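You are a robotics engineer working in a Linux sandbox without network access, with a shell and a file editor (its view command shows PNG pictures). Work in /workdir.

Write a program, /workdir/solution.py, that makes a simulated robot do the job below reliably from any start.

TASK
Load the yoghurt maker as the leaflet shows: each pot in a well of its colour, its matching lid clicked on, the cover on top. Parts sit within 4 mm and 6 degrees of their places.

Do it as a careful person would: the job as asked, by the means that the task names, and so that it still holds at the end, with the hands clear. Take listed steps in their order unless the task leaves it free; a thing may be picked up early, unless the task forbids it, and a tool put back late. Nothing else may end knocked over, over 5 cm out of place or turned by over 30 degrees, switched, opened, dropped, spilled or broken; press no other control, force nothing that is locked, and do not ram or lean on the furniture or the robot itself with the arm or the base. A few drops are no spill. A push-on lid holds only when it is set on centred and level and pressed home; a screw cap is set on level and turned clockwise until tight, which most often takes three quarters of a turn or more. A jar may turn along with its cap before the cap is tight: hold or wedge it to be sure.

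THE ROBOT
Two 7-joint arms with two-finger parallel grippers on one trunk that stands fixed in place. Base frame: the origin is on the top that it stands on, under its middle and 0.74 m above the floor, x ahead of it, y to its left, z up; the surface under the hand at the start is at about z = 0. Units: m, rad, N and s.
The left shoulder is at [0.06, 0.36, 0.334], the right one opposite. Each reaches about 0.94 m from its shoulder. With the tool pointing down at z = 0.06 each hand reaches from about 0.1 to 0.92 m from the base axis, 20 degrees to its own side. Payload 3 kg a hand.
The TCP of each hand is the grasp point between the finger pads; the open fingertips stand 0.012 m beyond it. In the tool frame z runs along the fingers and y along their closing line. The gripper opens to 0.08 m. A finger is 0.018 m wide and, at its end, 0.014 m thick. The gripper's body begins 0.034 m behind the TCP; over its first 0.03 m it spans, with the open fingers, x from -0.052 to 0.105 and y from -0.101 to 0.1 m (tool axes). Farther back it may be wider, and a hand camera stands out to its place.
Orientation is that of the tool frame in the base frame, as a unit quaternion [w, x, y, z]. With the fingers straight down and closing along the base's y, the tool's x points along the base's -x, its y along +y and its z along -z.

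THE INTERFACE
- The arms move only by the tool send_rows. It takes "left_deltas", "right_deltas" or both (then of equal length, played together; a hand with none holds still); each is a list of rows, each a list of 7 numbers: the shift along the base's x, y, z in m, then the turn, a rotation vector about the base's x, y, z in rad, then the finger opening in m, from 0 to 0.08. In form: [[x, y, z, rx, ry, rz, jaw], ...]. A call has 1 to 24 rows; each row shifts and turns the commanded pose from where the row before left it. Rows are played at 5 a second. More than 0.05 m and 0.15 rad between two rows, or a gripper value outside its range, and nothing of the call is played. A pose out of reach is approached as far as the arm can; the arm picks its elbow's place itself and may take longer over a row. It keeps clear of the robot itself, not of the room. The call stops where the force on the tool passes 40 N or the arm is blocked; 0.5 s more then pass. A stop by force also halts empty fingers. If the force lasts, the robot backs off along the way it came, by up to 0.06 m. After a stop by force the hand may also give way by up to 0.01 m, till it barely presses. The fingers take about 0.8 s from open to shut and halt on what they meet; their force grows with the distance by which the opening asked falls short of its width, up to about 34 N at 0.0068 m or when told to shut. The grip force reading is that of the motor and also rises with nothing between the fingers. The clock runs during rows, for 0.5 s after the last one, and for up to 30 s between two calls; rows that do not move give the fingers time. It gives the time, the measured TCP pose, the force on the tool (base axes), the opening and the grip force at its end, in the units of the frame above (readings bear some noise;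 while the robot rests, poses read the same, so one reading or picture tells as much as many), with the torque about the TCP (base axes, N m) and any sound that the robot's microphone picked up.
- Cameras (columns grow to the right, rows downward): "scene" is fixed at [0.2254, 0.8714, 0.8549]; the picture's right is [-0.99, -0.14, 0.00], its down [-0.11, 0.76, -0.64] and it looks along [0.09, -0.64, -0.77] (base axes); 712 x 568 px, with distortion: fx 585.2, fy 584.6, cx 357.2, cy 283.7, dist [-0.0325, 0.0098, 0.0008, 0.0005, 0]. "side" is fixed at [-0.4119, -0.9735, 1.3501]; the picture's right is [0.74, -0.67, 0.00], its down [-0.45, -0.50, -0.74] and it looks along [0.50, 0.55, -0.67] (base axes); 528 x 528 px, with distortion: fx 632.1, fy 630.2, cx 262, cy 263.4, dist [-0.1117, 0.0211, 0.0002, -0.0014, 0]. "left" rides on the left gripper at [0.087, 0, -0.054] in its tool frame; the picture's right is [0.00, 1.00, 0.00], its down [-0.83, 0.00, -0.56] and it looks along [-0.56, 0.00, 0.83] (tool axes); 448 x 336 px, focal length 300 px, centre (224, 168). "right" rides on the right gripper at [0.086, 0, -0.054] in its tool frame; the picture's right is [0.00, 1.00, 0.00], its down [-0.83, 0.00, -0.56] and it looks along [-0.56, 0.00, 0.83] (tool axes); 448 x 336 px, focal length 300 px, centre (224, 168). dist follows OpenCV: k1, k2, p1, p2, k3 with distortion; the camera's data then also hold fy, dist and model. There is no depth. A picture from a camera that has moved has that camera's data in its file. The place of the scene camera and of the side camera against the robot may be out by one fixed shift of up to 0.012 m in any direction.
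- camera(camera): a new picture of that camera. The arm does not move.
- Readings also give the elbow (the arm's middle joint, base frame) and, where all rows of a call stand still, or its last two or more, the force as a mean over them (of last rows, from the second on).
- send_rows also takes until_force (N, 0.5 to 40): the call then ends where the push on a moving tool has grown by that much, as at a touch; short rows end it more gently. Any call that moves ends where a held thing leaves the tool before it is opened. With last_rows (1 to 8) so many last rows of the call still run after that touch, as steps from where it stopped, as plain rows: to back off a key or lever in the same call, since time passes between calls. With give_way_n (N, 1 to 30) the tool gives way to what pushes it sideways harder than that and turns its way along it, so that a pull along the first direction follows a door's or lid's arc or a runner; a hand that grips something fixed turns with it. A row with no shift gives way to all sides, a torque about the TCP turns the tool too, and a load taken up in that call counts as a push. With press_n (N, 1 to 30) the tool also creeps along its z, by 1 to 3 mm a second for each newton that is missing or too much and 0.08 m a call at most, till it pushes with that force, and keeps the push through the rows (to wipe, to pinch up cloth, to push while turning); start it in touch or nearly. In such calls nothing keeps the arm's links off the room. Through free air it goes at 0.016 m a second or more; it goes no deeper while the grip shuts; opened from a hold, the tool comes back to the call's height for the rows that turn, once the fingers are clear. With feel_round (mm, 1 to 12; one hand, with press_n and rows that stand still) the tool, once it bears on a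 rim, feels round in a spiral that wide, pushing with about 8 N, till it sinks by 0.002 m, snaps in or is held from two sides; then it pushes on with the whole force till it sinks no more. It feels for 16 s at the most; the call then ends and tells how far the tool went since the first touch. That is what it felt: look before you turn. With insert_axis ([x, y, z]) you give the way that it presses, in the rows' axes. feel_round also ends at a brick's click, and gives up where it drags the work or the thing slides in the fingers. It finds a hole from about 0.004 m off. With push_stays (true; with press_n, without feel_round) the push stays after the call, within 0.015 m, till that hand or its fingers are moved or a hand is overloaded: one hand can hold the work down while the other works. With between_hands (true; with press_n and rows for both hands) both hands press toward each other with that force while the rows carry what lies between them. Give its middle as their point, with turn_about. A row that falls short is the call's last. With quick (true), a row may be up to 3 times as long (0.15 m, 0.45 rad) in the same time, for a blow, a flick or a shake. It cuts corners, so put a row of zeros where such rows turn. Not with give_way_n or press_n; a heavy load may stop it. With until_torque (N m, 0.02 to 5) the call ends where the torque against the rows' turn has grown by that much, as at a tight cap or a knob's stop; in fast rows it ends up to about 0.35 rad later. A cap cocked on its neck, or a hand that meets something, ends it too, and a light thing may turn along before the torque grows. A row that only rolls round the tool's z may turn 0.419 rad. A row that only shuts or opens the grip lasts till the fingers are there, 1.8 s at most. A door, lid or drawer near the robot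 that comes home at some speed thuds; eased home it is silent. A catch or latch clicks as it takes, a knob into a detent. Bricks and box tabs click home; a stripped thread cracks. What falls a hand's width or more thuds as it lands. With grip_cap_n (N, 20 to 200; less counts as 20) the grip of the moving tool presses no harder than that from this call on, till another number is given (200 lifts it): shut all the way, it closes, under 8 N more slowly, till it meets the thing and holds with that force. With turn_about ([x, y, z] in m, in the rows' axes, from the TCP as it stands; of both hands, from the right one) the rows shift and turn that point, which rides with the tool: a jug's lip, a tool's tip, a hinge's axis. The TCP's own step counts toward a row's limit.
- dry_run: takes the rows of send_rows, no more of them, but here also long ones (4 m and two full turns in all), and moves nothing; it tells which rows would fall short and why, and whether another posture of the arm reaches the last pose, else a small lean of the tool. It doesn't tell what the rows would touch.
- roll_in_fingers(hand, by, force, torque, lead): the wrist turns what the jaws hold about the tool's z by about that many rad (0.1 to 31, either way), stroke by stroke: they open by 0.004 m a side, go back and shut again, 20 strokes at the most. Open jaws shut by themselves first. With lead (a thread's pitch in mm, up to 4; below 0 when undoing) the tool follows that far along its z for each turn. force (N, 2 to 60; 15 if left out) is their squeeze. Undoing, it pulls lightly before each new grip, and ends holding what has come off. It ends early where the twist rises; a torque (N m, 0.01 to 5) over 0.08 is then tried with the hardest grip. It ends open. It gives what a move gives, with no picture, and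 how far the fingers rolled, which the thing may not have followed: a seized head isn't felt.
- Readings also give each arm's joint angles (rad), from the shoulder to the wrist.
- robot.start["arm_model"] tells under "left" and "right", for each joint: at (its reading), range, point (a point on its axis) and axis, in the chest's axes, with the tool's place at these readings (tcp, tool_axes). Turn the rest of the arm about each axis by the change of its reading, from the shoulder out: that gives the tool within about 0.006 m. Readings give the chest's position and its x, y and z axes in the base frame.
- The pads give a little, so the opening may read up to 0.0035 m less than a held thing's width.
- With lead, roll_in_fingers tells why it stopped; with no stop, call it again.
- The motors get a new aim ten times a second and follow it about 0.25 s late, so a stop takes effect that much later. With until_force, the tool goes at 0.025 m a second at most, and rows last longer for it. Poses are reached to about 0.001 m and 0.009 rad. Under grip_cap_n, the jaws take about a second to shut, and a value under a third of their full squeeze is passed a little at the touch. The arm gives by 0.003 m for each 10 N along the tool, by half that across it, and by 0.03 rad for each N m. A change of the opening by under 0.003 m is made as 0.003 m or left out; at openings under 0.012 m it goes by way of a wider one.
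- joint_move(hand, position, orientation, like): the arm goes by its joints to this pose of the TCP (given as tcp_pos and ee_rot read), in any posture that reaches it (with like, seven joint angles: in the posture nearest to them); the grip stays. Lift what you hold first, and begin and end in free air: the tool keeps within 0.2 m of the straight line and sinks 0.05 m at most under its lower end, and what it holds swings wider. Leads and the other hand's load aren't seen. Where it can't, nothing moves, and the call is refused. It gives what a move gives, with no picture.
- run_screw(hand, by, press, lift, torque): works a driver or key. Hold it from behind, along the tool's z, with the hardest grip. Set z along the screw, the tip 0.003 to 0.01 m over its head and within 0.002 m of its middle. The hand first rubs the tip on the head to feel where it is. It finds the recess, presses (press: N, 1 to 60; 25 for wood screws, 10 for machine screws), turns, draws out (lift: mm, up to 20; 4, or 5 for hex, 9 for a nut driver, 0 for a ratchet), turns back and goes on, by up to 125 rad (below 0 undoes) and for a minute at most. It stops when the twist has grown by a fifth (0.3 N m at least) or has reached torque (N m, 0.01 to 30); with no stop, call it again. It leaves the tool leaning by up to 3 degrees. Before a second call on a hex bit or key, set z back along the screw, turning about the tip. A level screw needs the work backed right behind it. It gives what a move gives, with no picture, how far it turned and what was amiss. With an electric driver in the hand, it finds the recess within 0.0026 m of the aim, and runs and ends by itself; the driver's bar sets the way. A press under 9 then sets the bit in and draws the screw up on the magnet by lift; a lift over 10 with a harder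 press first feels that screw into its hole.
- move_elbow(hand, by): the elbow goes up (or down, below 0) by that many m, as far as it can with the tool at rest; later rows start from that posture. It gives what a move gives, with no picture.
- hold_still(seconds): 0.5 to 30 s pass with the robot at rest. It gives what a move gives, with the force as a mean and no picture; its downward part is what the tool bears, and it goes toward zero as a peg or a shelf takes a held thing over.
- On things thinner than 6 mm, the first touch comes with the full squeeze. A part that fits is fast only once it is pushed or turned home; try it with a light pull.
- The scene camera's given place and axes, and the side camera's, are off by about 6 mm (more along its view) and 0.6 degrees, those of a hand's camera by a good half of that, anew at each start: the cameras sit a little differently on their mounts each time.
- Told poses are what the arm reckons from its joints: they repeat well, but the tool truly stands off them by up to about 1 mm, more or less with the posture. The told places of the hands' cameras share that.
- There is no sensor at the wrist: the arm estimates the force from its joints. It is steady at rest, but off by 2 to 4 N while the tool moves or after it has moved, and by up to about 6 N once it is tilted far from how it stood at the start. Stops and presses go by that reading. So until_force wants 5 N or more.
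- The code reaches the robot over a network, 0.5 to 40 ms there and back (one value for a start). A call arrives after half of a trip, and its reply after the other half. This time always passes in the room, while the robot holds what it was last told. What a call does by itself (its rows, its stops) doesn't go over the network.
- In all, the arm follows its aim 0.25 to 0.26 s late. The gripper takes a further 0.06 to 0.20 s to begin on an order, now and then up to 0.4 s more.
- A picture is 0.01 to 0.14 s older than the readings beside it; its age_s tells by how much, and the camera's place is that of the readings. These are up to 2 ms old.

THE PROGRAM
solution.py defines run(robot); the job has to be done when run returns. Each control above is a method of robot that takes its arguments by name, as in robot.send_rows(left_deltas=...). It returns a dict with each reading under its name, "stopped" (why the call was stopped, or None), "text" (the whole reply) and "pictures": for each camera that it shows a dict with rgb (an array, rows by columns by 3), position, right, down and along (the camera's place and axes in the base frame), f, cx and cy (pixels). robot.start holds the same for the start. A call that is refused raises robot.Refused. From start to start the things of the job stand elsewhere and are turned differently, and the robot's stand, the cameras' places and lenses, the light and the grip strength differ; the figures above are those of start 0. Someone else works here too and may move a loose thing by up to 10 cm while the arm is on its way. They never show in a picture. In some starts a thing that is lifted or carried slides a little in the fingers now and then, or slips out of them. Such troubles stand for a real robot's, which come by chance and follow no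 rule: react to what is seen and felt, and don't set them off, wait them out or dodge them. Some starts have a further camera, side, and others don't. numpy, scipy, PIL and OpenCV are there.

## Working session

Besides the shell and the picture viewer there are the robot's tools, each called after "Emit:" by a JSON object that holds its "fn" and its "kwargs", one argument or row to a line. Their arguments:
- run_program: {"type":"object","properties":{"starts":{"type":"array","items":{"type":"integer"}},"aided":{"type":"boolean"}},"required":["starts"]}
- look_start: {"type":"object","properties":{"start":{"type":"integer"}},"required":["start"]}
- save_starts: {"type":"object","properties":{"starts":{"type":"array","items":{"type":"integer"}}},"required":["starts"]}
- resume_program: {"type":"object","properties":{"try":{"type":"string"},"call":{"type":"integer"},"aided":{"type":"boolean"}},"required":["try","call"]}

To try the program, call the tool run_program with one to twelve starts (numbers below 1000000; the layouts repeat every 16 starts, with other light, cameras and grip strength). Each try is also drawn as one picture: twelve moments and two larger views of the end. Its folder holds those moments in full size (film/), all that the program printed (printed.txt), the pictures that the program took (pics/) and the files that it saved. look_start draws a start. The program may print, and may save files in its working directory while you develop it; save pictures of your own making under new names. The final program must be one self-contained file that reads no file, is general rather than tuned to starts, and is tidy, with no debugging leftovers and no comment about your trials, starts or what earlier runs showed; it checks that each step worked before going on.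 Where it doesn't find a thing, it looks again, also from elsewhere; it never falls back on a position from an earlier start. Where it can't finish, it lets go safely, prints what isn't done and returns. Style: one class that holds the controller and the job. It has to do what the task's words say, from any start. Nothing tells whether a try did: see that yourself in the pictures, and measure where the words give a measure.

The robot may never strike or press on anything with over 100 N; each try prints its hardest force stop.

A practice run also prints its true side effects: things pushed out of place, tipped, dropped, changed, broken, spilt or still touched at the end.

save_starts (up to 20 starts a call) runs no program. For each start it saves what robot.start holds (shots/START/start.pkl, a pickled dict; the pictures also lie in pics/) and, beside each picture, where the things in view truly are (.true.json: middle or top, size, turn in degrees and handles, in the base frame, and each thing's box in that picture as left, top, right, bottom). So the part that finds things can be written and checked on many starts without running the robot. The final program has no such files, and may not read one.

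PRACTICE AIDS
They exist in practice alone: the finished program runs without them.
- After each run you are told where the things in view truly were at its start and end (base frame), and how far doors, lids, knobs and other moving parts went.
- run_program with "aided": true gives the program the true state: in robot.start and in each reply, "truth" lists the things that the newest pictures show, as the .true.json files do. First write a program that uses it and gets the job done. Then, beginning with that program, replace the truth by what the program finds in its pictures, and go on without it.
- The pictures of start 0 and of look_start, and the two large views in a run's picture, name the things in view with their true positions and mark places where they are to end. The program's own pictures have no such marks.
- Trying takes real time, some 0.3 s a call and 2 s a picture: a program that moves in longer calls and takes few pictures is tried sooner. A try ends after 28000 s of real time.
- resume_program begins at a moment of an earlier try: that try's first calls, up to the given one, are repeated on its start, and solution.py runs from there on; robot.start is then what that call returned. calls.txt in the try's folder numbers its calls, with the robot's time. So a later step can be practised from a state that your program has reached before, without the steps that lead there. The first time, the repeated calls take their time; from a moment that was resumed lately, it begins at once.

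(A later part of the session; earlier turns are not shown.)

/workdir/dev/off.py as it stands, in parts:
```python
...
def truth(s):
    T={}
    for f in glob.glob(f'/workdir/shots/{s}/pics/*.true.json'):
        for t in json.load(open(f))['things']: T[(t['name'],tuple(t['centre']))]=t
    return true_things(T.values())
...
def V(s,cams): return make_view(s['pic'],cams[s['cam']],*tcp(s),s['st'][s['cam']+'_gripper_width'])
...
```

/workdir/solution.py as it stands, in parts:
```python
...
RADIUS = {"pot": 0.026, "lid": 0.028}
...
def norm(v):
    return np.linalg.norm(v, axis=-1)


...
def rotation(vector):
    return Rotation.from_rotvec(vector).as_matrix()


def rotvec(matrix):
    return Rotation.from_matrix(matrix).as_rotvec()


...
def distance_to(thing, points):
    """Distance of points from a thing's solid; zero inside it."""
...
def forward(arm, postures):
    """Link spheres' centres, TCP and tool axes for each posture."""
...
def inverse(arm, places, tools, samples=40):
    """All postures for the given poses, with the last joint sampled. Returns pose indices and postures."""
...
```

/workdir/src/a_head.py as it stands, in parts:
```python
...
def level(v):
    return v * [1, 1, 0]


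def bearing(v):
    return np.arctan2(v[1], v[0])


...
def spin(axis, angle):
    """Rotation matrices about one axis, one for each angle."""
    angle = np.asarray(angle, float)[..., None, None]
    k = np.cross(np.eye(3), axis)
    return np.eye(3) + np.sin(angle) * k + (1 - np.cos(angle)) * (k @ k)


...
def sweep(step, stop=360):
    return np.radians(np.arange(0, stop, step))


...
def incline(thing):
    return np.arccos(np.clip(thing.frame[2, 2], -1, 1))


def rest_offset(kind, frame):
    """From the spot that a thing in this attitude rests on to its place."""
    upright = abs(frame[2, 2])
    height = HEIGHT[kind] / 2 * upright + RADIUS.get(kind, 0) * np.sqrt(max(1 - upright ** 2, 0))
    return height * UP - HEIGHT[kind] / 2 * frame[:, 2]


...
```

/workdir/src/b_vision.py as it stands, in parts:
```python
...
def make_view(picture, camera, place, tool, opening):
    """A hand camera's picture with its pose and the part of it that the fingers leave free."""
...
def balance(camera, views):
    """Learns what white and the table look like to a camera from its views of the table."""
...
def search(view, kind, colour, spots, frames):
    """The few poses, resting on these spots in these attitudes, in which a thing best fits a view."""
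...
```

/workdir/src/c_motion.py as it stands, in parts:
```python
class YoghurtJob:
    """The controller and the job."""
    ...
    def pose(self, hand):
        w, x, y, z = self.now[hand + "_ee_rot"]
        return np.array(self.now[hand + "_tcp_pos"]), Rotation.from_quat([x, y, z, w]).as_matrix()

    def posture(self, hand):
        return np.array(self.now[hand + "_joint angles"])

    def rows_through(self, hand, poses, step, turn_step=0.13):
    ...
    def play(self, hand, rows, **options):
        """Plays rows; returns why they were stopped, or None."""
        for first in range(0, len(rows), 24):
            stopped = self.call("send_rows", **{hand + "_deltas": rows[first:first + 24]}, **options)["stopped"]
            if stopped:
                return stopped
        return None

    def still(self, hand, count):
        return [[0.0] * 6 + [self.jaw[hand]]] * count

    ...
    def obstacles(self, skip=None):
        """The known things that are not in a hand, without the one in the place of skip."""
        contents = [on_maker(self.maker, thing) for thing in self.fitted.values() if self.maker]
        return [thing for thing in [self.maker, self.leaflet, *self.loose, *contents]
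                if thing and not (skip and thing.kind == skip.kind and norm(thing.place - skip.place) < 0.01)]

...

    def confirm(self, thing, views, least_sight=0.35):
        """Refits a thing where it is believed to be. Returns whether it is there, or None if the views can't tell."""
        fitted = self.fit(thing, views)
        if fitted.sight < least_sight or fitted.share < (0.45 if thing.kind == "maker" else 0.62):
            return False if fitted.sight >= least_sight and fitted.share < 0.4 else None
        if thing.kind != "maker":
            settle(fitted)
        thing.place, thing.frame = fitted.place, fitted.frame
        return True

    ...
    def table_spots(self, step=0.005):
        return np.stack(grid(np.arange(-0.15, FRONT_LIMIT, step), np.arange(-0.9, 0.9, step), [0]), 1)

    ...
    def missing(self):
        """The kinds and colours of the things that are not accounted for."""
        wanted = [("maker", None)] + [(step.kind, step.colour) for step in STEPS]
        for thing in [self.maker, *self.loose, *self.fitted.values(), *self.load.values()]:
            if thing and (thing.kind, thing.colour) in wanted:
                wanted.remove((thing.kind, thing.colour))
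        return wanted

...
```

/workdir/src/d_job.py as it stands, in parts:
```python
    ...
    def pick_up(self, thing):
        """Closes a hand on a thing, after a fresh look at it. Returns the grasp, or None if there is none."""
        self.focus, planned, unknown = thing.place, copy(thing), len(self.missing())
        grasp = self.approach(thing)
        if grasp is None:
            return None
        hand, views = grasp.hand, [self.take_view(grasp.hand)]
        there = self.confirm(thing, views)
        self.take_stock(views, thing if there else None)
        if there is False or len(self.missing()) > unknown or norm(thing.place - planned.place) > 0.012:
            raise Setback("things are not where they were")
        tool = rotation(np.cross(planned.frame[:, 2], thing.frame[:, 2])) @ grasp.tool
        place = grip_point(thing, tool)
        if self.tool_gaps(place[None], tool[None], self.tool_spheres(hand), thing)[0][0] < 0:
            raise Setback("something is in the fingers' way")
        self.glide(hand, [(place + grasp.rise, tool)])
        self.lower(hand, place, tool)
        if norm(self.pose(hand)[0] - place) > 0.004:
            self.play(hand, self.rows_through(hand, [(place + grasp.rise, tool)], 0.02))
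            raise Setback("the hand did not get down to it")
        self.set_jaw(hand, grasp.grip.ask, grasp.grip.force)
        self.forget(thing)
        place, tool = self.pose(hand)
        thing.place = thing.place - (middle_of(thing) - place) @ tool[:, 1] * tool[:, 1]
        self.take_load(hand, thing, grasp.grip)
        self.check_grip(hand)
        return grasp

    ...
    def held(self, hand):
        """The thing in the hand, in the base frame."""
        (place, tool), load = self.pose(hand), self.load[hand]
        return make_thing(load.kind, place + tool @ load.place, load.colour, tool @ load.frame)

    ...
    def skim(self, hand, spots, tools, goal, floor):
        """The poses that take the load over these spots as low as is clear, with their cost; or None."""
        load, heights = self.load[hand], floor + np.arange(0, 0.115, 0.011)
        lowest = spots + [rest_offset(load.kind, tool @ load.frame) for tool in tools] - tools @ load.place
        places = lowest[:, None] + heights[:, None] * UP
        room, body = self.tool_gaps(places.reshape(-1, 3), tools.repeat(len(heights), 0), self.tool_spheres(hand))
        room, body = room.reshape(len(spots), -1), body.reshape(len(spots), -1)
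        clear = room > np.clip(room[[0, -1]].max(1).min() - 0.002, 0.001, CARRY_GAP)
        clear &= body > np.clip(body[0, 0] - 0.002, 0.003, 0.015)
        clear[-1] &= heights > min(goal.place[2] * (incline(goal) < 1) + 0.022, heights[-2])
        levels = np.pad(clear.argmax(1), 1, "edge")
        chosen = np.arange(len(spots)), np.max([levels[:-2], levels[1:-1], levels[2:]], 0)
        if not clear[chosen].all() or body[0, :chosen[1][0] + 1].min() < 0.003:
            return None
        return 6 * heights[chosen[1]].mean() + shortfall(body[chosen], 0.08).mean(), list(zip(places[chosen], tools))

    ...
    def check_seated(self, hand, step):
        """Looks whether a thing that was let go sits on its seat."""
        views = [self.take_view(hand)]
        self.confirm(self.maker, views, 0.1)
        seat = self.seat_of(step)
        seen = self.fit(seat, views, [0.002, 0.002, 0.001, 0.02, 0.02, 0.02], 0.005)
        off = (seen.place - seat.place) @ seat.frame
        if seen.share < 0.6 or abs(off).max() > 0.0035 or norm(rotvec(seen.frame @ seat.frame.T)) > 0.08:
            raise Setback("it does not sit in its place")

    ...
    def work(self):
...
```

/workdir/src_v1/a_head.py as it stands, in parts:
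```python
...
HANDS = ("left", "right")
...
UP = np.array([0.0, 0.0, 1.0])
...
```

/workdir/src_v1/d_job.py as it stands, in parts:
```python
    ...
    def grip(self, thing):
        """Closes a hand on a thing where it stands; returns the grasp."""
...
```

```bash
cd /workdir && df -h . | tail -1 && python - <<'EOF'
def sub(f,a,b):
    s=open(f).read(); assert s.count(a)==1,(f,a); open(f,'w').write(s.replace(a,b))
C='src/c_motion.py'; D='src/d_job.py'
sub(C,'least_sight=0.35):','least_sight=0.55):')
sub(C,'''        if fitted.sight < least_sight or fitted.share < (0.45 if thing.kind == "maker" else 0.62):
            return False if fitted.sight >= least_sight and fitted.share < 0.4 else None
''','''        if fitted.sight < least_sight:
            return None
        if fitted.share < (0.42 if thing.kind == "maker" else 0.62):
            return False
''')
sub(D,'there = self.confirm(thing, views)','there = self.confirm(thing, views, 0.35)')
sub(D,'if seen.share < 0.6 or abs(off)','if seen.share < 0.45 or abs(off)')
EOF
cat > dev/trace.py <<'EOF'

import pickle, time, traceback, builtins, sys
LOG=open('log.txt','w')
def log(*a):
    LOG.write(' '.join(map(str,a))+'\n'); LOG.flush()
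def print(*a):
    log('>>',*a); builtins.print(*a)
def desc(t):
    return '%s %s %s inc%d'%(t.kind,t.colour or '',np.round(t.place,4).tolist(),np.degrees(incline(t)))+(' yaw%.1f'%np.degrees(bearing(t.frame[:,0])) if t.kind not in RADIUS else ' dir%d'%np.degrees(bearing(t.frame[:,2])) if incline(t)>.1 else '')
class Traced(YoghurtJob):
    shots=[]
    def call(self,control,**a):
        r=super().call(control,**a)
        h=a.get('hand') or ('left' if 'left_deltas' in a else 'right')
        extra=[l[:110] for l in r['text'].split('\n') if not l.startswith(('left_','right_','chest','truth','time','stops so')) and 'joints allow' not in l]
        log('  %6.1f %s %s %s w%.4f F%s q%s %s'%(r['time'],control[:5],h[0],r[h+'_tcp_pos'],r[h+'_gripper_width'],r[h+'_wrist_force'],np.round(r[h+'_joint angles'],1).tolist(),' '.join(extra)[:200]))
        if r.get('heard') and r['heard']!='snap': print('HEARD',r['heard'],r['time'])
        return r
    def in_reach(self,hand,poses):
        rows=self.rows_through(hand,poses,np.inf,np.inf); t=self.robot.dry_run(**{hand+'_deltas':rows})['text'].split('\n')[0]
        if 'fall short' in t: log('  dry',t[:200])
        return 'fall short' not in t
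    def approach(self,thing):
        t0=time.process_time(); log('PICK',desc(thing)); g=super().approach(thing)
        if g: log('GRASP',g.hand,'yaw',round(np.degrees(bearing(-g.tool[:,0]))),'lean',round(np.degrees(g.lean)),'roll',round(g.grip.roll),'cost %.2f'%g.cost,'cpu %.1f'%(time.process_time()-t0))
        else: print('NO GRASP',desc(thing))
        return g
    def carry(self,hand,goals,*a):
        t0=time.process_time(); g=super().carry(hand,goals,*a); log('CARRIED',desc(g) if g else 'NONE','cpu %.1f'%(time.process_time()-t0)); return g
    def seat(self,hand,goal):
        r=super().seat(hand,goal); log('SEAT above %.4f'%r); return r
    def take_view(self,hand):
        self.play(hand,self.still(hand,1)); r=self.robot.camera(camera=hand); p=r['pictures'][hand]; why=sys._getframe(1).f_code.co_name
        self.shots.append(dict(name=why,cam=hand,pic=p,st={k:v for k,v in self.now.items() if k not in('pictures','truth','text')},truth=r.get('truth'),
            state=pickle.loads(pickle.dumps({k:getattr(self,k) for k in('cameras','load','maker','leaflet','loose','fitted','surveyed','focus')}))))
        log('SHOT',len(self.shots)-1,why)
        return make_view(p,self.cameras[hand],*self.pose(hand),self.now[hand+'_gripper_width'])
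    def fit(self,thing,*a,**k):
        f=super().fit(thing,*a,**k); why=sys._getframe(1).f_code.co_name
        if why in('confirm','check_seated','sight_load') and f.sight>.1 and (why!='confirm' or sys._getframe(2).f_code.co_name!='take_stock' or f.share<.7):
            log('   fit',desc(f),'by',np.round((f.place-thing.place)*1e3,1).tolist(),'share %.2f sight %.2f'%(f.share,f.sight))
        return f
    def take_load(self,hand,thing,grip):
        old=self.load[hand]; super().take_load(hand,thing,grip); new=self.load[hand]
        if old: log('   in hand by',np.round((new.place-old.place)*1e3,1).tolist(),np.degrees(rotvec(new.frame@old.frame.T)).round(1).tolist())
    def take_stock(self,views,*a):
        t0=time.process_time(); old=list(self.loose); super().take_stock(views,*a)
        for t in old:
            if not any(t is u for u in self.loose): log('GONE',desc(t))
        for t in self.loose:
            if not any(t is u for u in old): log('NEW',desc(t),'%.2f %.2f'%(t.share,t.sight))
        if len(views)>1: log('STOCK',len(views),self.missing(),self.maker and desc(self.maker),self.leaflet and desc(self.leaflet),'cpu %.1f'%(time.process_time()-t0))
    def find_strays(self,views):
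        t0=time.process_time(); n=len(self.loose); super().find_strays(views)
        for t in self.loose[n:]: print('STRAY',desc(t),'%.2f %.2f'%(t.share,t.sight),'cpu %.1f'%(time.process_time()-t0))
    def calibrate(self,hand):
        super().calibrate(hand); log('CALIB',hand,self.cameras[hand].calibrated,np.round(self.cameras[hand].mount*1e3,1).tolist())
    def install(self,step):
        log('STEP',step.name); super().install(step)
def run(robot):
    j=Traced(robot)
    try: j.work()
    except Exception: print(traceback.format_exc())
    pickle.dump(j.shots,open('shots.pkl','wb')); print('cpu %.0f'%time.process_time())
EOF
cat > build.sh <<'EOF'
#!/bin/bash
cd /workdir; if [ "$1" = final ]; then cat src/*.py > solution.py; else cat src/*.py dev/trace.py > solution.py; fi; python -c "import ast;ast.parse(open('solution.py').read())"
EOF
chmod +x build.sh; ./build.sh
cat > dev/fake.py <<'EOF'
# kinematic stand-in: checks that plans exist for every layout and that the code runs
exec(open('/workdir/dev/off.py').read())
class Fake(YoghurtJob):
    def call(self,control,**a):
        if control=='joint_move':
            h=a['hand']; self.setq(h,np.array(a['like']))
        else:
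            h='left' if 'left_deltas' in a else 'right'; p,t=self.pose(h); q=self.posture(h)
            for r in a[h+'_deltas']:
                p=p+r[:3]; t=rotation(r[3:6])@t
                if norm(np.array(r[:6]))>1e-4:
                    _,Q=inverse(self.arms[h],p[None],t[None],120)
                    if len(Q): q=Q[np.argmin(norm(Q-q))]
                L=self.load[h]
                if L:
                    self.setp(h,p,t); H=self.held(h); z=H.place[2]-rest_offset(H.kind,H.frame)[2]
                    if 'until_force' in a and z<(SEAT[H.kind] if distance_to(self.maker,level(H.place))<.001 else 0): break
            self.setp(h,p,t); self.now[h+'_joint angles']=q
            w=r[6]; self.now[h+'_gripper_width']=w
            if 'press_n' in a: self.heard+='snap'
        return {'stopped':None}
    def setp(self,h,p,t):
        x,y,z,w=Rotation.from_matrix(t).as_quat(); self.now[h+'_tcp_pos']=p; self.now[h+'_ee_rot']=[w,x,y,z]
    def setq(self,h,q):
        _,p,t=forward(self.arms[h],q); self.setp(h,p[0],t[0]); self.now[h+'_joint angles']=q
    def in_reach(self,h,poses): return len(set(inverse(self.arms[h],np.array([p for p,_ in poses]),np.array([t for _,t in poses]))[0]))==len(poses)
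    def take_view(self,h): return None
    def confirm(self,*a): return True
    def take_stock(self,*a): pass
    def survey(self): pass
    def find_strays(self,*a): pass
    def sight_load(self,*a): pass
    def check_seated(self,*a): pass
    def take_load(self,h,t,g): super().take_load(h,t,g); self.now[h+'_gripper_width']=g.hold
    def holds(self,h): return True
    def tool_spheres(self,h,opening=None): return super().tool_spheres(h,self.load[h].grip.hold if self.load[h] else opening)
    def approach(self,t):
        g=super().approach(t); self.ev.append('%s%s%s'%(t.kind[0],g.hand[0].upper(),round(np.degrees(g.lean))) if g else 'NOGRASP'); return g
    def carry(self,h,goals,*a):
        t0=time.time(); g=super().carry(h,goals,*a); dt=time.time()-t0
        if not g or dt>4: self.ev.append('(%s %.0fs)'%('ok' if g else 'NOCARRY',dt))
        return g
def fake(s):
    R=Record(start=pickle.load(open(f'/workdir/shots/{s}/start.pkl','rb')),Refused=KeyError); j=Fake(R); j.ev=[]; j.surveyed=True
    for c in j.cameras.values(): c.calibrated=True
    for t in truth(s):
        t.place[2]=0
        if t.kind in('maker','leaflet'): setattr(j,t.kind,t)
        else: j.loose.append(t)
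    return j
if __name__=='__main__':
  for s in map(int,sys.argv[1:]):
    j=fake(s); t0=time.time(); m=j.missing()
    for k,c in m:
        if k in RADIUS: STEPS[:]=STEPS
    j.work(); print(s,m,' '.join(j.ev),'%.0fs'%(time.time()-t0),flush=True)
EOF
export OMP_NUM_THREADS=1 OPENBLAS_NUM_THREADS=1; (python dev/fake.py 0 1 > /tmp/f0.txt 2>&1 &  python dev/fake.py 14 3 > /tmp/f1.txt 2>&1; wait); cut -c1-400 /tmp/f0.txt /tmp/f1.txt
```

```text
/dev/vda        252G  2.2G   79G   3% /
Still running in the background as job /tmp/bash_jobs.1000/f6c8d7fd7288 (pid 3825).
```

```bash
cd /workdir; cat /tmp/bash_jobs.1000/f6c8d7fd7288/rc 2>/dev/null; cut -c1-400 /tmp/f0.txt /tmp/f1.txt; ps aux | grep fake.py | head -4
```

```text
0
second red pot: there is no way to carry it
second red pot: there is no way to carry it
second red pot: there is no way to carry it
second red pot: there is no way to carry it
second red pot: there is no way to carry it
second red pot: there is no way to carry it
second red pot: there is no way to carry it
second red pot: there is no way to carry it
Not done: second red pot, first yellow pot, second yellow pot, first blue pot, second blue pot, first red lid, second red lid, first yellow lid, second yellow lid, first blue lid, second blue lid, cover
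0 [] pL46 pR20 pL63 (NOCARRY 8s) pL63 (NOCARRY 8s) pL63 (NOCARRY 8s) pL56 (NOCARRY 30s) pL56 (NOCARRY 33s) pL63 (NOCARRY 10s) pL63 (NOCARRY 10s) pL56 (NOCARRY 36s) pL56 (NOCARRY 38s) pL56 (NOCARRY 34s) pL56 (NOCARRY 29s) pL56 (NOCARRY 27s) pL56 (NOCARRY 34s) pL56 (NOCARRY 38s) pL56 (NOCARRY 37s) pL56 (NOCARRY 37s) pL56 (NOCARRY 33s) pL56 (NOCARRY 25s) pR40 (NOCARRY 21s) pR40 (NOCARRY 23s) pL56 (NO
The maker is loaded.
1 [] pR0 pL56 pL10 pR0 pR0 pL10 pL20 lL0 lL10 lL0 lL0 lR40 lR10 lL26 lL0 cR0 16s
The maker is loaded.
14 [] pL20 pL46 pL10 pL10 pL20 pL0 pL0 lR0 lL0 lR0 lR0 lR0 lL10 cR0 16s
The maker is loaded.
3 [] pL0 pL30 pL10 pR0 pL30 pR0 pR10 pL56 pL10 lR0 lR30 lR10 lL0 lR0 lL20 lL26 lL0 cR0 17s
agent     3863  0.0  0.0   4320  2632 ?        S    14:11   0:00 grep fake.py
```

```bash
cd /workdir && python - <<'EOF'
def sub(f,a,b):
    s=open(f).read(); assert s.count(a)==1,(f,a); open(f,'w').write(s.replace(a,b))
D='src/d_job.py'
sub(D,'''        clear = room > np.clip(room[[0, -1]].max(1).min() - 0.002, 0.001, CARRY_GAP)
        clear &= body > np.clip(body[0, 0] - 0.002, 0.003, 0.015)
''','''        gained = 0.1 * norm(spots - spots[[0, -1], None])[..., None] - 0.002
        clear = room > np.clip((room[[0, -1]].max(1)[:, None, None] + gained).min(0), 0.001, CARRY_GAP)
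        clear &= body > np.minimum(body[0, 0] + gained[0], 0.015)
''')
sub(D,"body[0, :chosen[1][0] + 1].min() < 0.003:","body[0, :chosen[1][0] + 1].min() < min(body[0, 0] - 0.002, 0.003):")
EOF
sed -i 's/^def fake(s):/ATTEMPTS=1\ndef fake(s):/' dev/fake.py
export OMP_NUM_THREADS=1 OPENBLAS_NUM_THREADS=1; (timeout 400 python dev/fake.py 0 2 4 5 6 7 8 > /tmp/f0.txt 2>&1 & timeout 400 python dev/fake.py 9 10 11 12 13 15 > /tmp/f1.txt 2>&1; wait); cat /tmp/f0.txt /tmp/f1.txt | grep -v "is loaded" | cut -c1-250
```

```text
0 [] pL46 pR20 pL63 pR20 pL20 pL30 pL20 pL10 pR10 lL10 lL0 lR0 lL0 lL0 lL20 cR0 17s
2 [] pR0 pR10 pL10 pR40 pL10 pR0 pL46 pL10 lL0 lL0 lL0 lL26 lL0 lL0 lL10 cR0 15s
4 [] pR0 pR20 pL30 pL10 pR0 pL0 pL10 lL0 lR30 lR20 lL0 lL0 lR0 lL26 lL0 cR0 15s
5 [] pR10 pL56 pR10 pL10 pL50 pL10 pL0 pL30 pL10 lL0 lR30 lL0 lR0 lL0 lL20 lL0 cR0 18s
6 [] pR0 pL10 pR0 pR0 pR0 pR10 lR10 lR20 lR20 lR20 lR0 lR30 lR10 cR0 16s
7 [] pL0 pR0 pR0 pR0 pR0 pR0 lL0 lR40 lR0 lL10 lR50 lR10 lR0 lL20 cR0 13s
8 [] pL0 pL46 pL30 pR10 pL10 pL20 pL10 pL40 pL10 lL0 lL0 lR0 lL26 lL0 lR0 lL0 cR0 18s
9 [] pL0 pR10 pL0 pR0 pR0 pR10 lL0 lL30 lL0 lL0 lL0 lL0 lR30 lR20 cR0 15s
10 [] pR0 pL50 pR0 pL10 pR10 pR0 pR0 lL0 lR46 lL0 lL0 lL0 lR10 lL10 cR0 15s
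11 [] pR0 pL40 pL20 pR0 pR0 pL0 pL56 pR0 lL0 lL10 lL0 lL20 lL0 lR30 lR10 cR0 15s
12 [] pL10 pL46 pL50 pL0 pL30 pL20 pR40 pL0 pL0 pL46 pL10 lL0 lR0 lL0 lR0 lR0 lL0 cR0 19s
13 [] pL0 pR10 pR0 pR0 pR0 pR20 lR20 lL20 lR10 lL0 lL0 lL20 cR0 12s
15 [] pR0 pR0 pR0 pL46 pL10 pL0 pL63 pL10 lR0 lR40 lR10 lR20 lL0 lL0 lL20 cR0 15s
```

```bash
cd /workdir && ./build.sh
```

```text
(no output)
```

Emit:
{"fn": "run_program", "kwargs": {
  "starts": [0,3,12,15],
  "aided": true
}}

```text
start 0: the program ran to its end; ended at 743 s after 506 calls; force stops 0; side effects: none; picture: runs/012_start0/film.png
truly, at the start (base frame, m): yoghurt maker middle [0.32, 0.1, 0.022], turned -90.0 degrees; strawberry pot middle [0.186, 0.382, 0.033], turned -33.0 degrees; strawberry pot middle [0.255, 0.392, 0.033], turned 149.0 degrees; mango pot middle [0.394, 0.381, 0.033], turned 166.0 degrees; mango pot middle [0.245, 0.554, 0.033], turned -65.0 degrees; plain pot middle [0.104, 0.184, 0.033], turned 71.0 degrees; plain pot middle [0.395, 0.47, 0.033], turned -18.0 degrees; clear cover middle [0.552, -0.235, 0.04], turned 170.0 degrees; red lid middle [0.294, -0.283, 0.006], turned 82.0 degrees; red lid middle [0.266, -0.091, 0.006], turned 169.0 degrees; yellow lid middle [0.147, -0.106, 0.006], turned -22.0 degrees; yellow lid middle [0.167, 0.08, 0.006], turned -49.0 degrees; blue lid middle [0.171, -0.233, 0.006], turned -63.0 degrees; blue lid middle [0.361, -0.132, 0.006], turned -97.0 degrees; leaflet middle [0.586, 0.257, 0.133], turned -93.0 degrees
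truly, at the end (base frame, m): yoghurt maker middle [0.32, 0.1, 0.022], turned -90.0 degrees; strawberry pot middle [0.358, 0.176, 0.047], turned -123.0 degrees; strawberry pot middle [0.282, 0.175, 0.047], turned 147.0 degrees; mango pot middle [0.283, 0.1, 0.047], turned 144.0 degrees; mango pot middle [0.359, 0.099, 0.047], turned -156.0 degrees; plain pot middle [0.359, 0.025, 0.047], turned -4.0 degrees; plain pot middle [0.282, 0.023, 0.047], turned -92.0 degrees; clear cover middle [0.32, 0.099, 0.076], turned -90.0 degrees; red lid middle [0.358, 0.176, 0.078], turned 134.0 degrees; red lid middle [0.282, 0.175, 0.077], turned -176.0 degrees; yellow lid middle [0.359, 0.099, 0.077], turned 16.0 degrees; yellow lid middle [0.283, 0.1, 0.077], turned -34.0 degrees; blue lid middle [0.359, 0.025, 0.077], turned -25.0 degrees; blue lid middle [0.282, 0.023, 0.077], turned -96.0 degrees
first red pot: things are not where they were
The maker is loaded.
cpu 40

start 3: the program ran to its end; ended at 758 s after 496 calls; force stops 0; side effects: none; picture: runs/012_start3/film.png
truly, at the start (base frame, m): yoghurt maker middle [0.345, 0.019, 0.022], turned -93.0 degrees; strawberry pot middle [0.421, 0.236, 0.033], turned 81.0 degrees; strawberry pot middle [0.283, 0.483, 0.033], turned 80.0 degrees; mango pot middle [0.323, 0.234, 0.033], turned -94.0 degrees; mango pot middle [0.301, 0.344, 0.033], turned -50.0 degrees; plain pot middle [0.184, 0.399, 0.033], turned 75.0 degrees; plain pot middle [0.134, 0.196, 0.033], turned 95.0 degrees; clear cover middle [0.533, -0.298, 0.04], turned 133.0 degrees; red lid middle [0.326, -0.414, 0.006], turned -98.0 degrees; red lid middle [0.53, -0.046, 0.006], turned -87.0 degrees; yellow lid middle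 [0.111, 0.105, 0.006], turned -66.0 degrees; yellow lid middle [0.332, -0.247, 0.006], turned 14.0 degrees; blue lid middle [0.113, 0.012, 0.006], turned 10.0 degrees; blue lid middle [0.18, -0.281, 0.006], turned -27.0 degrees; leaflet middle [0.596, 0.243, 0.133], turned -91.0 degrees
truly, at the end (base frame, m): yoghurt maker middle [0.345, 0.019, 0.022], turned -93.0 degrees; strawberry pot middle [0.313, 0.098, 0.047], turned 88.0 degrees; strawberry pot middle [0.389, 0.094, 0.047], turned 27.0 degrees; mango pot middle [0.307, 0.021, 0.047], turned -116.0 degrees; mango pot middle [0.384, 0.018, 0.047], turned -41.0 degrees; plain pot middle [0.379, -0.059, 0.047], turned 82.0 degrees; plain pot middle [0.304, -0.053, 0.047], turned 36.0 degrees; clear cover middle [0.345, 0.02, 0.076], turned -94.0 degrees; red lid middle [0.389, 0.094, 0.077], turned -128.0 degrees; red lid middle [0.313, 0.098, 0.077], turned -72.0 degrees; yellow lid middle [0.384, 0.018, 0.077], turned -118.0 degrees; yellow lid middle [0.307, 0.021, 0.077], turned 29.0 degrees; blue lid middle [0.304, -0.053, 0.077], turned 16.0 degrees; blue lid middle [0.379, -0.059, 0.077], turned 123.0 degrees
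The maker is loaded.
cpu 37

start 12: the program ran to its end; ended at 957 s after 663 calls; force stops 0; side effects: none; picture: runs/012_start12/film.png
truly, at the start (base frame, m): yoghurt maker middle [0.342, 0.195, 0.022], turned 92.0 degrees; strawberry pot middle [0.366, 0.554, 0.033], turned -151.0 degrees; strawberry pot middle [0.171, 0.462, 0.033], turned -12.0 degrees; mango pot middle [0.141, 0.253, 0.033], turned -55.0 degrees; mango pot middle [0.299, 0.413, 0.033], turned 126.0 degrees; plain pot middle [0.099, 0.557, 0.033], turned 111.0 degrees; plain pot middle [0.432, 0.411, 0.033], turned -115.0 degrees; clear cover middle [0.599, -0.114, 0.04], turned 173.0 degrees; red lid middle [0.065, -0.121, 0.006], turned -88.0 degrees; red lid middle [0.142, 0.15, 0.006], turned 32.0 degrees; yellow lid middle [0.138, 0.049, 0.006], turned -3.0 degrees; yellow lid middle [0.383, -0.228, 0.006], turned 173.0 degrees; blue lid middle [0.192, -0.155, 0.006], turned 126.0 degrees; blue lid middle [0.323, -0.028, 0.006], turned -144.0 degrees; leaflet middle [0.611, 0.264, 0.133], turned -92.0 degrees
truly, at the end (base frame, m): yoghurt maker middle [0.342, 0.195, 0.022], turned 91.0 degrees; strawberry pot middle [0.382, 0.121, 0.047], turned 157.0 degrees; strawberry pot middle [0.306, 0.119, 0.047], turned -34.0 degrees; mango pot middle [0.304, 0.195, 0.047], turned 102.0 degrees; mango pot middle [0.381, 0.197, 0.047], turned 134.0 degrees; plain pot middle [0.302, 0.27, 0.047], turned 81.0 degrees; plain pot middle [0.379, 0.273, 0.047], turned -175.0 degrees; clear cover middle [0.341, 0.196, 0.076], turned -88.0 degrees; red lid middle [0.382, 0.121, 0.077], turned -6.0 degrees; red lid middle [0.306, 0.119, 0.077], turned 17.0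 degrees; yellow lid middle [0.304, 0.195, 0.077], turned -25.0 degrees; yellow lid middle [0.381, 0.197, 0.077], turned 174.0 degrees; blue lid middle [0.302, 0.27, 0.077], turned 23.0 degrees; blue lid middle [0.379, 0.273, 0.077], turned -136.0 degrees
second red pot: a move was stopped
second blue pot: a move was stopped
The maker is loaded.
cpu 75

start 15: the program ran to its end; ended at 744 s after 519 calls; force stops 0; side effects: none; picture: runs/012_start15/film.png
truly, at the start (base frame, m): yoghurt maker middle [0.35, 0.026, 0.022], turned -86.0 degrees; strawberry pot middle [0.182, 0.15, 0.033], turned 140.0 degrees; strawberry pot middle [0.339, 0.272, 0.033], turned -5.0 degrees; mango pot middle [0.237, 0.348, 0.033], turned 91.0 degrees; mango pot middle [0.389, 0.367, 0.033], turned -74.0 degrees; plain pot middle [0.178, 0.407, 0.033], turned 180.0 degrees; plain pot middle [0.421, 0.265, 0.033], turned 60.0 degrees; clear cover middle [0.59, -0.292, 0.04], turned -48.0 degrees; red lid middle [0.239, -0.422, 0.006], turned -166.0 degrees; red lid middle [0.136, 0.032, 0.006], turned -125.0 degrees; yellow lid middle [0.106, -0.073, 0.006], turned 64.0 degrees; yellow lid middle [0.347, -0.511, 0.006], turned -51.0 degrees; blue lid middle [0.032, -0.17, 0.006], turned 169.0 degrees; blue lid middle [0.336, -0.242, 0.006], turned 71.0 degrees; leaflet middle [0.582, 0.219, 0.133], turned -91.0 degrees
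truly, at the end (base frame, m): yoghurt maker middle [0.35, 0.026, 0.022], turned -86.0 degrees; strawberry pot middle [0.384, 0.105, 0.047], turned 143.0 degrees; strawberry pot middle [0.306, 0.101, 0.047], turned 0.0 degrees; mango pot middle [0.388, 0.028, 0.047], turned 129.0 degrees; mango pot middle [0.312, 0.024, 0.047], turned -96.0 degrees; plain pot middle [0.393, -0.047, 0.047], turned 172.0 degrees; plain pot middle [0.318, -0.052, 0.047], turned 30.0 degrees; clear cover middle [0.35, 0.025, 0.076], turned 94.0 degrees; red lid middle [0.384, 0.105, 0.077], turned -106.0 degrees; red lid middle [0.306, 0.101, 0.077], turned -163.0 degrees; yellow lid middle [0.388, 0.028, 0.077], turned 124.0 degrees; yellow lid middle [0.312, 0.024, 0.077], turned 31.0 degrees; blue lid middle [0.393, -0.047, 0.077], turned -113.0 degrees; blue lid middle [0.318, -0.052, 0.077], turned 79.0 degrees
second blue pot: things are not where they were
The maker is loaded.
cpu 40
```

View /workdir/runs/012_start12/film.png

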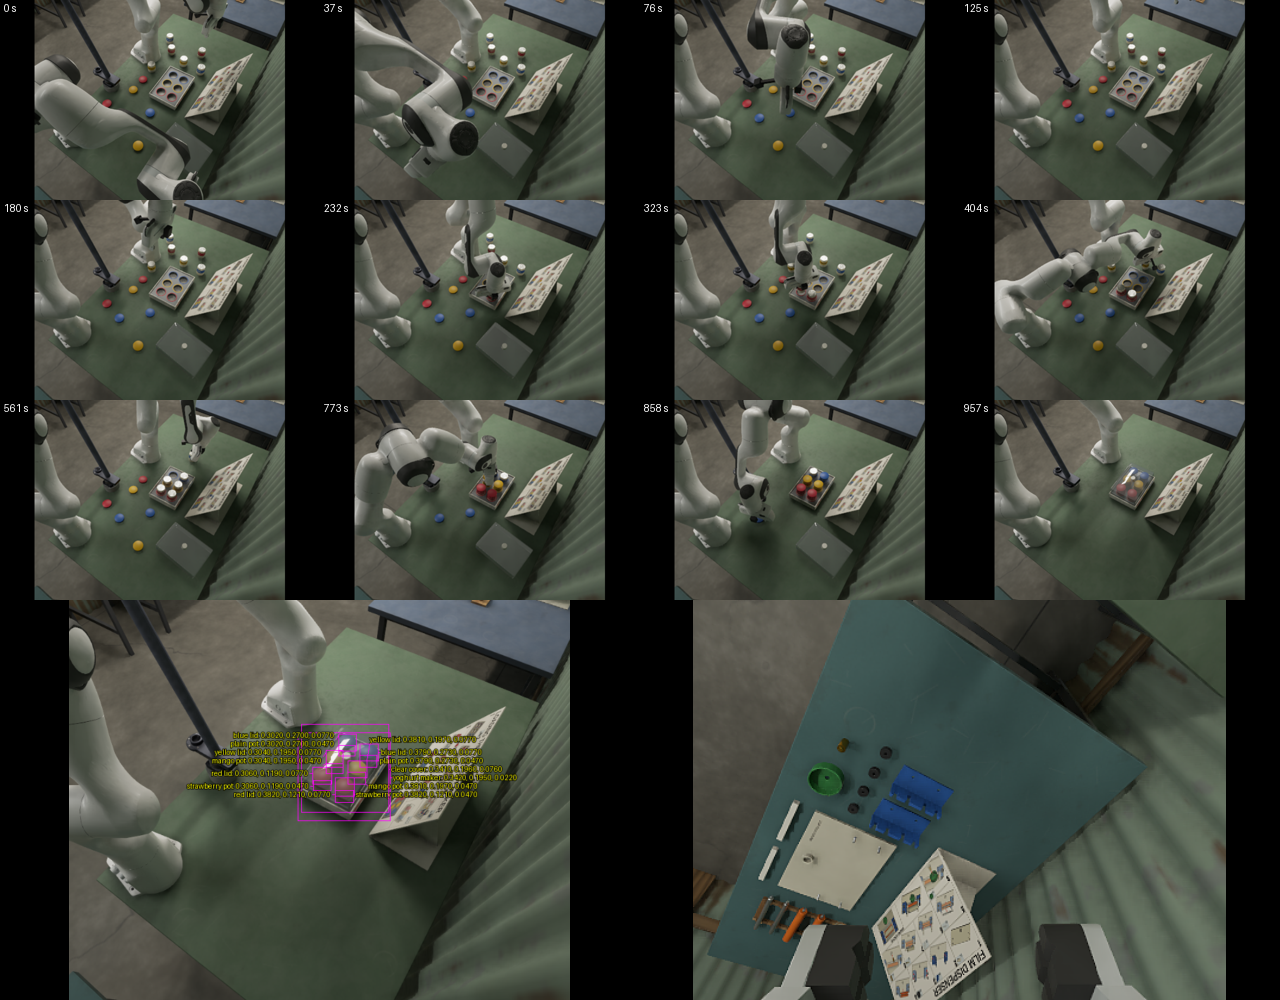

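```bash
cd /workdir; for r in 0 12 15; do echo == $r; grep -nE "^(>>|GONE|NEW|STOCK|CALIB)" runs/012_start$r/log.txt | awk -F: '$1>120 || $2 !~ /^NEW/' | cut -c1-170; done; grep -h "SEAT" runs/012_*/log.txt | awk '{print $3}' | sort -n | awk '{a[NR]=$1} END{print NR,a[1],a[int(NR/2)],a[NR]}'; grep -c dry runs/012_*/log.txt
```

```text
== 0
54:STOCK 10 [] maker  [0.3189, 0.0957, -0.0013] inc0 yaw-89.7 leaflet  [0.5865, 0.2565, 0.0001] inc0 yaw-93.5 cpu 15.2
69:CALIB left True [-0.1, -3.0, 6.2, -5.6, 0.1, -3.8]
84:CALIB right True [5.3, 1.2, 3.8, 2.0, 0.6, 8.3]
85:STOCK 10 [] maker  [0.3207, 0.0999, 0.0001] inc0 yaw-90.0 leaflet  [0.5865, 0.2565, 0.0001] inc0 yaw-93.5 cpu 2.2
121:GONE pot red [0.3, 0.4197, 0.0] inc0
122:NEW pot red [0.3358, 0.4717, 0.0] inc0 0.95 1.00
123:>> first red pot: things are not where they were
140:STOCK 3 [] maker  [0.32, 0.0996, -0.0] inc0 yaw-90.1 leaflet  [0.5865, 0.2565, 0.0001] inc0 yaw-93.5 cpu 0.5
659:>> The maker is loaded.
660:>> cpu 40
== 12
53:STOCK 10 [('maker', None), ('cover', None)] None None cpu 17.0
95:GONE lid yellow [0.383, -0.2236, 0.0] inc0
96:GONE pot red [0.3608, 0.5512, 0.0] inc0
99:STOCK 10 [('cover', None)] maker  [0.3414, 0.1927, -0.0006] inc0 yaw91.5 None cpu 16.2
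149:GONE lid blue [0.1891, -0.158, 0.0] inc0
150:GONE lid red [0.1385, 0.1459, 0.0] inc0
151:GONE pot yellow [0.2975, 0.4106, 0.0] inc0
152:GONE lid yellow [0.3809, -0.2241, 0.0] inc0
153:NEW lid red [0.1425, 0.1558, 0.0] inc0 0.87 1.00
154:NEW lid blue [0.1916, -0.1495, 0.0] inc0 0.85 1.00
155:NEW lid yellow [0.3863, -0.2281, 0.0] inc0 1.00 1.00
156:NEW pot yellow [0.2991, 0.4164, 0.0] inc0 0.95 1.00
157:STOCK 10 [('cover', None)] maker  [0.3407, 0.1978, -0.0008] inc0 yaw92.1 leaflet  [0.6082, 0.2685, -0.0] inc0 yaw-91.5 cpu 6.7
173:CALIB left True [0.2, 2.8, -7.1, -1.8, -0.1, 1.3]
189:CALIB right True [0.9, -1.8, 7.3, 5.6, 5.5, 1.8]
190:NEW cover  [0.5976, -0.1142, 0.0] inc0 yaw172.9 0.77 2.34
191:STOCK 10 [] maker  [0.342, 0.1953, -0.0002] inc0 yaw91.5 leaflet  [0.6082, 0.2685, -0.0] inc0 yaw-91.5 cpu 4.2
238:>> second red pot: a move was stopped
260:GONE pot red [0.2366, 0.4778, 0.0323] inc0
261:NEW pot red [0.2002, 0.4705, 0.0] inc0 0.93 1.00
262:STOCK 3 [] maker  [0.3421, 0.1955, 0.0002] inc0 yaw91.5 leaflet  [0.6082, 0.2685, -0.0] inc0 yaw-91.5 cpu 0.6
500:>> second blue pot: a move was stopped
516:GONE pot blue [0.3287, 0.4579, 0.0323] inc0
517:NEW pot blue [0.3283, 0.4899, 0.0] inc0 0.96 1.00
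518:STOCK 3 [] maker  [0.3419, 0.1953, 0.0001] inc0 yaw91.5 leaflet  [0.6082, 0.2685, -0.0] inc0 yaw-91.5 cpu 0.2
857:>> The maker is loaded.
858:>> cpu 75
== 15
53:STOCK 10 [('lid', 'blue')] maker  [0.3526, 0.0259, 0.0011] inc0 yaw-86.4 leaflet  [0.5858, 0.2162, 0.0002] inc0 yaw-91.2 cpu 15.0
68:CALIB left True [-0.2, 0.3, -2.1, 5.1, 3.0, -1.5]
83:CALIB right True [-0.6, -1.0, -0.2, 4.7, -1.6, 2.4]
84:STOCK 10 [('lid', 'blue')] maker  [0.3498, 0.0256, -0.0001] inc0 yaw-86.5 leaflet  [0.5858, 0.2162, 0.0002] inc0 yaw-91.2 cpu 2.4
120:STOCK 10 [] maker  [0.35, 0.0254, -0.0005] inc0 yaw-86.4 leaflet  [0.5858, 0.2162, 0.0002] inc0 yaw-91.2 cpu 2.1
339:GONE pot blue [0.4006, 0.4001, 0.0] inc0
340:NEW pot blue [0.3729, 0.4742, 0.0] inc0 0.99 0.90
341:>> second blue pot: things are not where they were
354:STOCK 3 [] maker  [0.3497, 0.0251, 0.0002] inc0 yaw-86.7 leaflet  [0.5858, 0.2162, 0.0002] inc0 yaw-91.2 cpu 0.3
673:>> The maker is loaded.
674:>> cpu 40
68 -0.0008 0.0007 0.0020
runs/012_start0/log.txt:0
runs/012_start12/log.txt:13
runs/012_start15/log.txt:0
runs/012_start3/log.txt:0
```

```bash
cd /workdir && cat >> dev/off.py <<'EOF'
def restore(r,s):
    j=YoghurtJob(Record(start=pickle.load(open('/workdir/shots/%d/start.pkl'%(int(r.split('start')[1])%16),'rb')))); j.now.update(s['st'])
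    if 'state' in s: j.__dict__.update(pickle.loads(pickle.dumps(s['state'])))
    return j
EOF
cat > dev/t_large.py <<'EOF'
exec(open('/workdir/dev/off.py').read())
for r in sys.argv[1:]:
    S=shots(r); j=restore(r,S[0]); n=10 if 'state' in S[0] else 8; views=[V(s,j.cameras) for s in S[:n]]
    for h in HANDS: balance(j.cameras[h],[v for v,s in zip(views,S) if s['cam']==h])
    T={t.kind:t for t in truth(int(r.split('start')[1])%16)}; spots=j.table_spots(); out=r
    for kind,yaws,sp in(('maker',sweep(6),spots[spots[:,0]>.1]),('leaflet',sweep(4,100)-2.45,spots[spots[:,0]>.3]),('cover',sweep(10,180),spots)):
        t0=time.time()
        if kind=='cover':
            for t in j.obstacles(): sp=sp[distance_to(t,sp)>.06]
        G=sorted([g for v in views for g in search(v,kind,None,sp,spin(UP,yaws))],key=lambda g:-g.score)[:10]; t1=time.time(); R=[]
        for g in G:
            g=j.fit(g,views,reach=.012); F=[j.fit(g,[v],reach=.01) for v in views]; sg=sum(f.sight for f in F); g.share=sum(f.share*f.sight for f in F)/max(sg,.3)
            R.append((g.share,g.score,sg,norm(level(g.place-T[kind].place)),g))
        R.sort(key=lambda e:-e[0]-.2*e[1]); good=[e for e in R if e[3]<.015]; bad=[e for e in R if e[3]>=.015]
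        out+=' | %s %s bad %s %.0f+%.0fs'%(kind[0],np.round(good[0][:4],3) if good else None,np.round(bad[0][:4],2) if bad else None,t1-t0,time.time()-t1)
        if kind!='cover': setattr(j,kind,R[0][4])
    print(out,flush=True)
EOF
export OMP_NUM_THREADS=1 OPENBLAS_NUM_THREADS=1; (timeout 500 python dev/t_large.py 012_start12 012_start0 012_start3 012_start15 006_start0 008_start1 008_start3 > /tmp/f0.txt 2>&1 & timeout 500 python dev/t_large.py 008_start4 011_start2 011_start7 011_start9 011_start10 011_start12 011_start15 > /tmp/f1.txt 2>&1; wait); cat /tmp/f0.txt /tmp/f1.txt | cut -c1-250
```

```text
012_start12 | m [0.924 0.999 5.875 0.001] bad [0.62 0.85 4.56 0.08] 6+2s | l [0.923 0.968 1.742 0.003] bad [0.23 0.73 3.09 0.32] 2+1s | c [0.689 0.85  3.339 0.004] bad [0.44 0.5  0.59 0.75] 1+1s
012_start0 | m [0.979 1.    5.325 0.004] bad None 5+1s | l [0.973 0.789 1.833 0.001] bad [0.37 0.49 2.84 0.3 ] 2+1s | c [0.807 0.769 3.889 0.004] bad [0.35 0.47 0.61 0.51] 1+1s
012_start3 | m [0.979 1.    5.59  0.003] bad [0.61 1.   4.52 0.08] 5+2s | l [0.959 0.903 1.825 0.002] bad [0.19 0.59 3.   0.39] 2+1s | c [0.914 0.717 3.611 0.002] bad [0.41 0.49 4.38 0.57] 1+1s
012_start15 | m [1.    1.    5.616 0.003] bad [0.63 0.93 4.63 0.07] 5+2s | l [0.991 0.857 1.867 0.005] bad [0.27 0.47 2.22 0.06] 2+1s | c [0.91  0.633 3.094 0.003] bad [0.54 0.47 1.34 1.06] 1+1s
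006_start0 | m [0.971 1.    3.872 0.001] bad None 5+1s | l [0.911 0.851 1.4   0.001] bad [0.3  0.39 1.49 0.03] 2+1s | c [0.84  0.905 2.6   0.005] bad [0.41 0.51 0.51 0.74] 1+1s
008_start1 | m [0.993 0.975 4.361 0.002] bad [0.62 0.82 3.52 0.08] 4+1s | l [0.964 0.822 1.4   0.001] bad [0.31 0.59 2.26 0.24] 1+1s | c [0.839 0.753 2.239 0.002] bad [0.37 0.61 2.73 0.52] 1+1s
008_start3 | m [0.983 0.944 4.273 0.003] bad [0.62 1.   3.36 0.08] 4+1s | l [0.922 0.86  1.383 0.004] bad [0.24 0.5  2.17 0.24] 1+1s | c [0.876 0.943 2.544 0.002] bad [0.43 0.46 3.46 0.57] 1+1s
008_start4 | m [0.997 0.764 3.33  0.003] bad None 3+1s | l [0.926 0.967 1.35  0.003] bad [0.27 0.66 1.35 0.02] 1+1s | c [0.893 0.918 2.022 0.007] bad [0.45 0.58 3.45 0.59] 1+1s
011_start2 | m [0.981 0.984 3.741 0.003] bad None 3+1s | l [0.977 0.953 1.425 0.003] bad [0.43 0.5  1.21 0.15] 1+1s | c [0.8   0.871 2.278 0.005] bad [0.49 0.5  3.49 0.48] 1+1s
011_start7 | m [1.    1.    3.934 0.002] bad None 4+1s | l [0.856 0.91  1.392 0.002] bad [0.25 0.48 1.87 0.18] 1+1s | c None bad [0.41 0.56 1.7  1.15] 1+1s
011_start9 | m [0.979 0.983 3.944 0.002] bad None 4+0s | l [0.976 0.986 1.383 0.001] bad [0.2  0.42 1.36 0.09] 1+1s | c [0.786 0.785 1.844 0.002] bad [0.58 0.54 1.26 1.15] 1+1s
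011_start10 | m [0.999 0.858 3.358 0.004] bad [0.57 0.57 3.25 0.08] 3+1s | l [0.948 1.    1.433 0.006] bad [0.18 0.55 1.62 0.25] 1+1s | c [0.828 0.964 1.811 0.009] bad [0.42 0.45 2.42 0.73] 1+1s
011_start12 | m [0.901 1.    4.227 0.004] bad [0.6  1.   3.27 0.08] 4+1s | l [0.883 0.986 1.358 0.003] bad [0.24 0.72 2.17 0.28] 1+1s | c [0.674 0.866 2.2   0.006] bad [0.39 0.54 0.57 0.75] 1+1s
011_start15 | m [1.    0.947 4.297 0.002] bad [0.64 0.93 3.46 0.07] 4+1s | l [0.994 0.888 1.383 0.004] bad [0.23 0.44 2.35 0.27] 1+1s | c [0.877 0.888 2.078 0.003] bad [0.55 0.48 1.27 1.06] 1+1s
```

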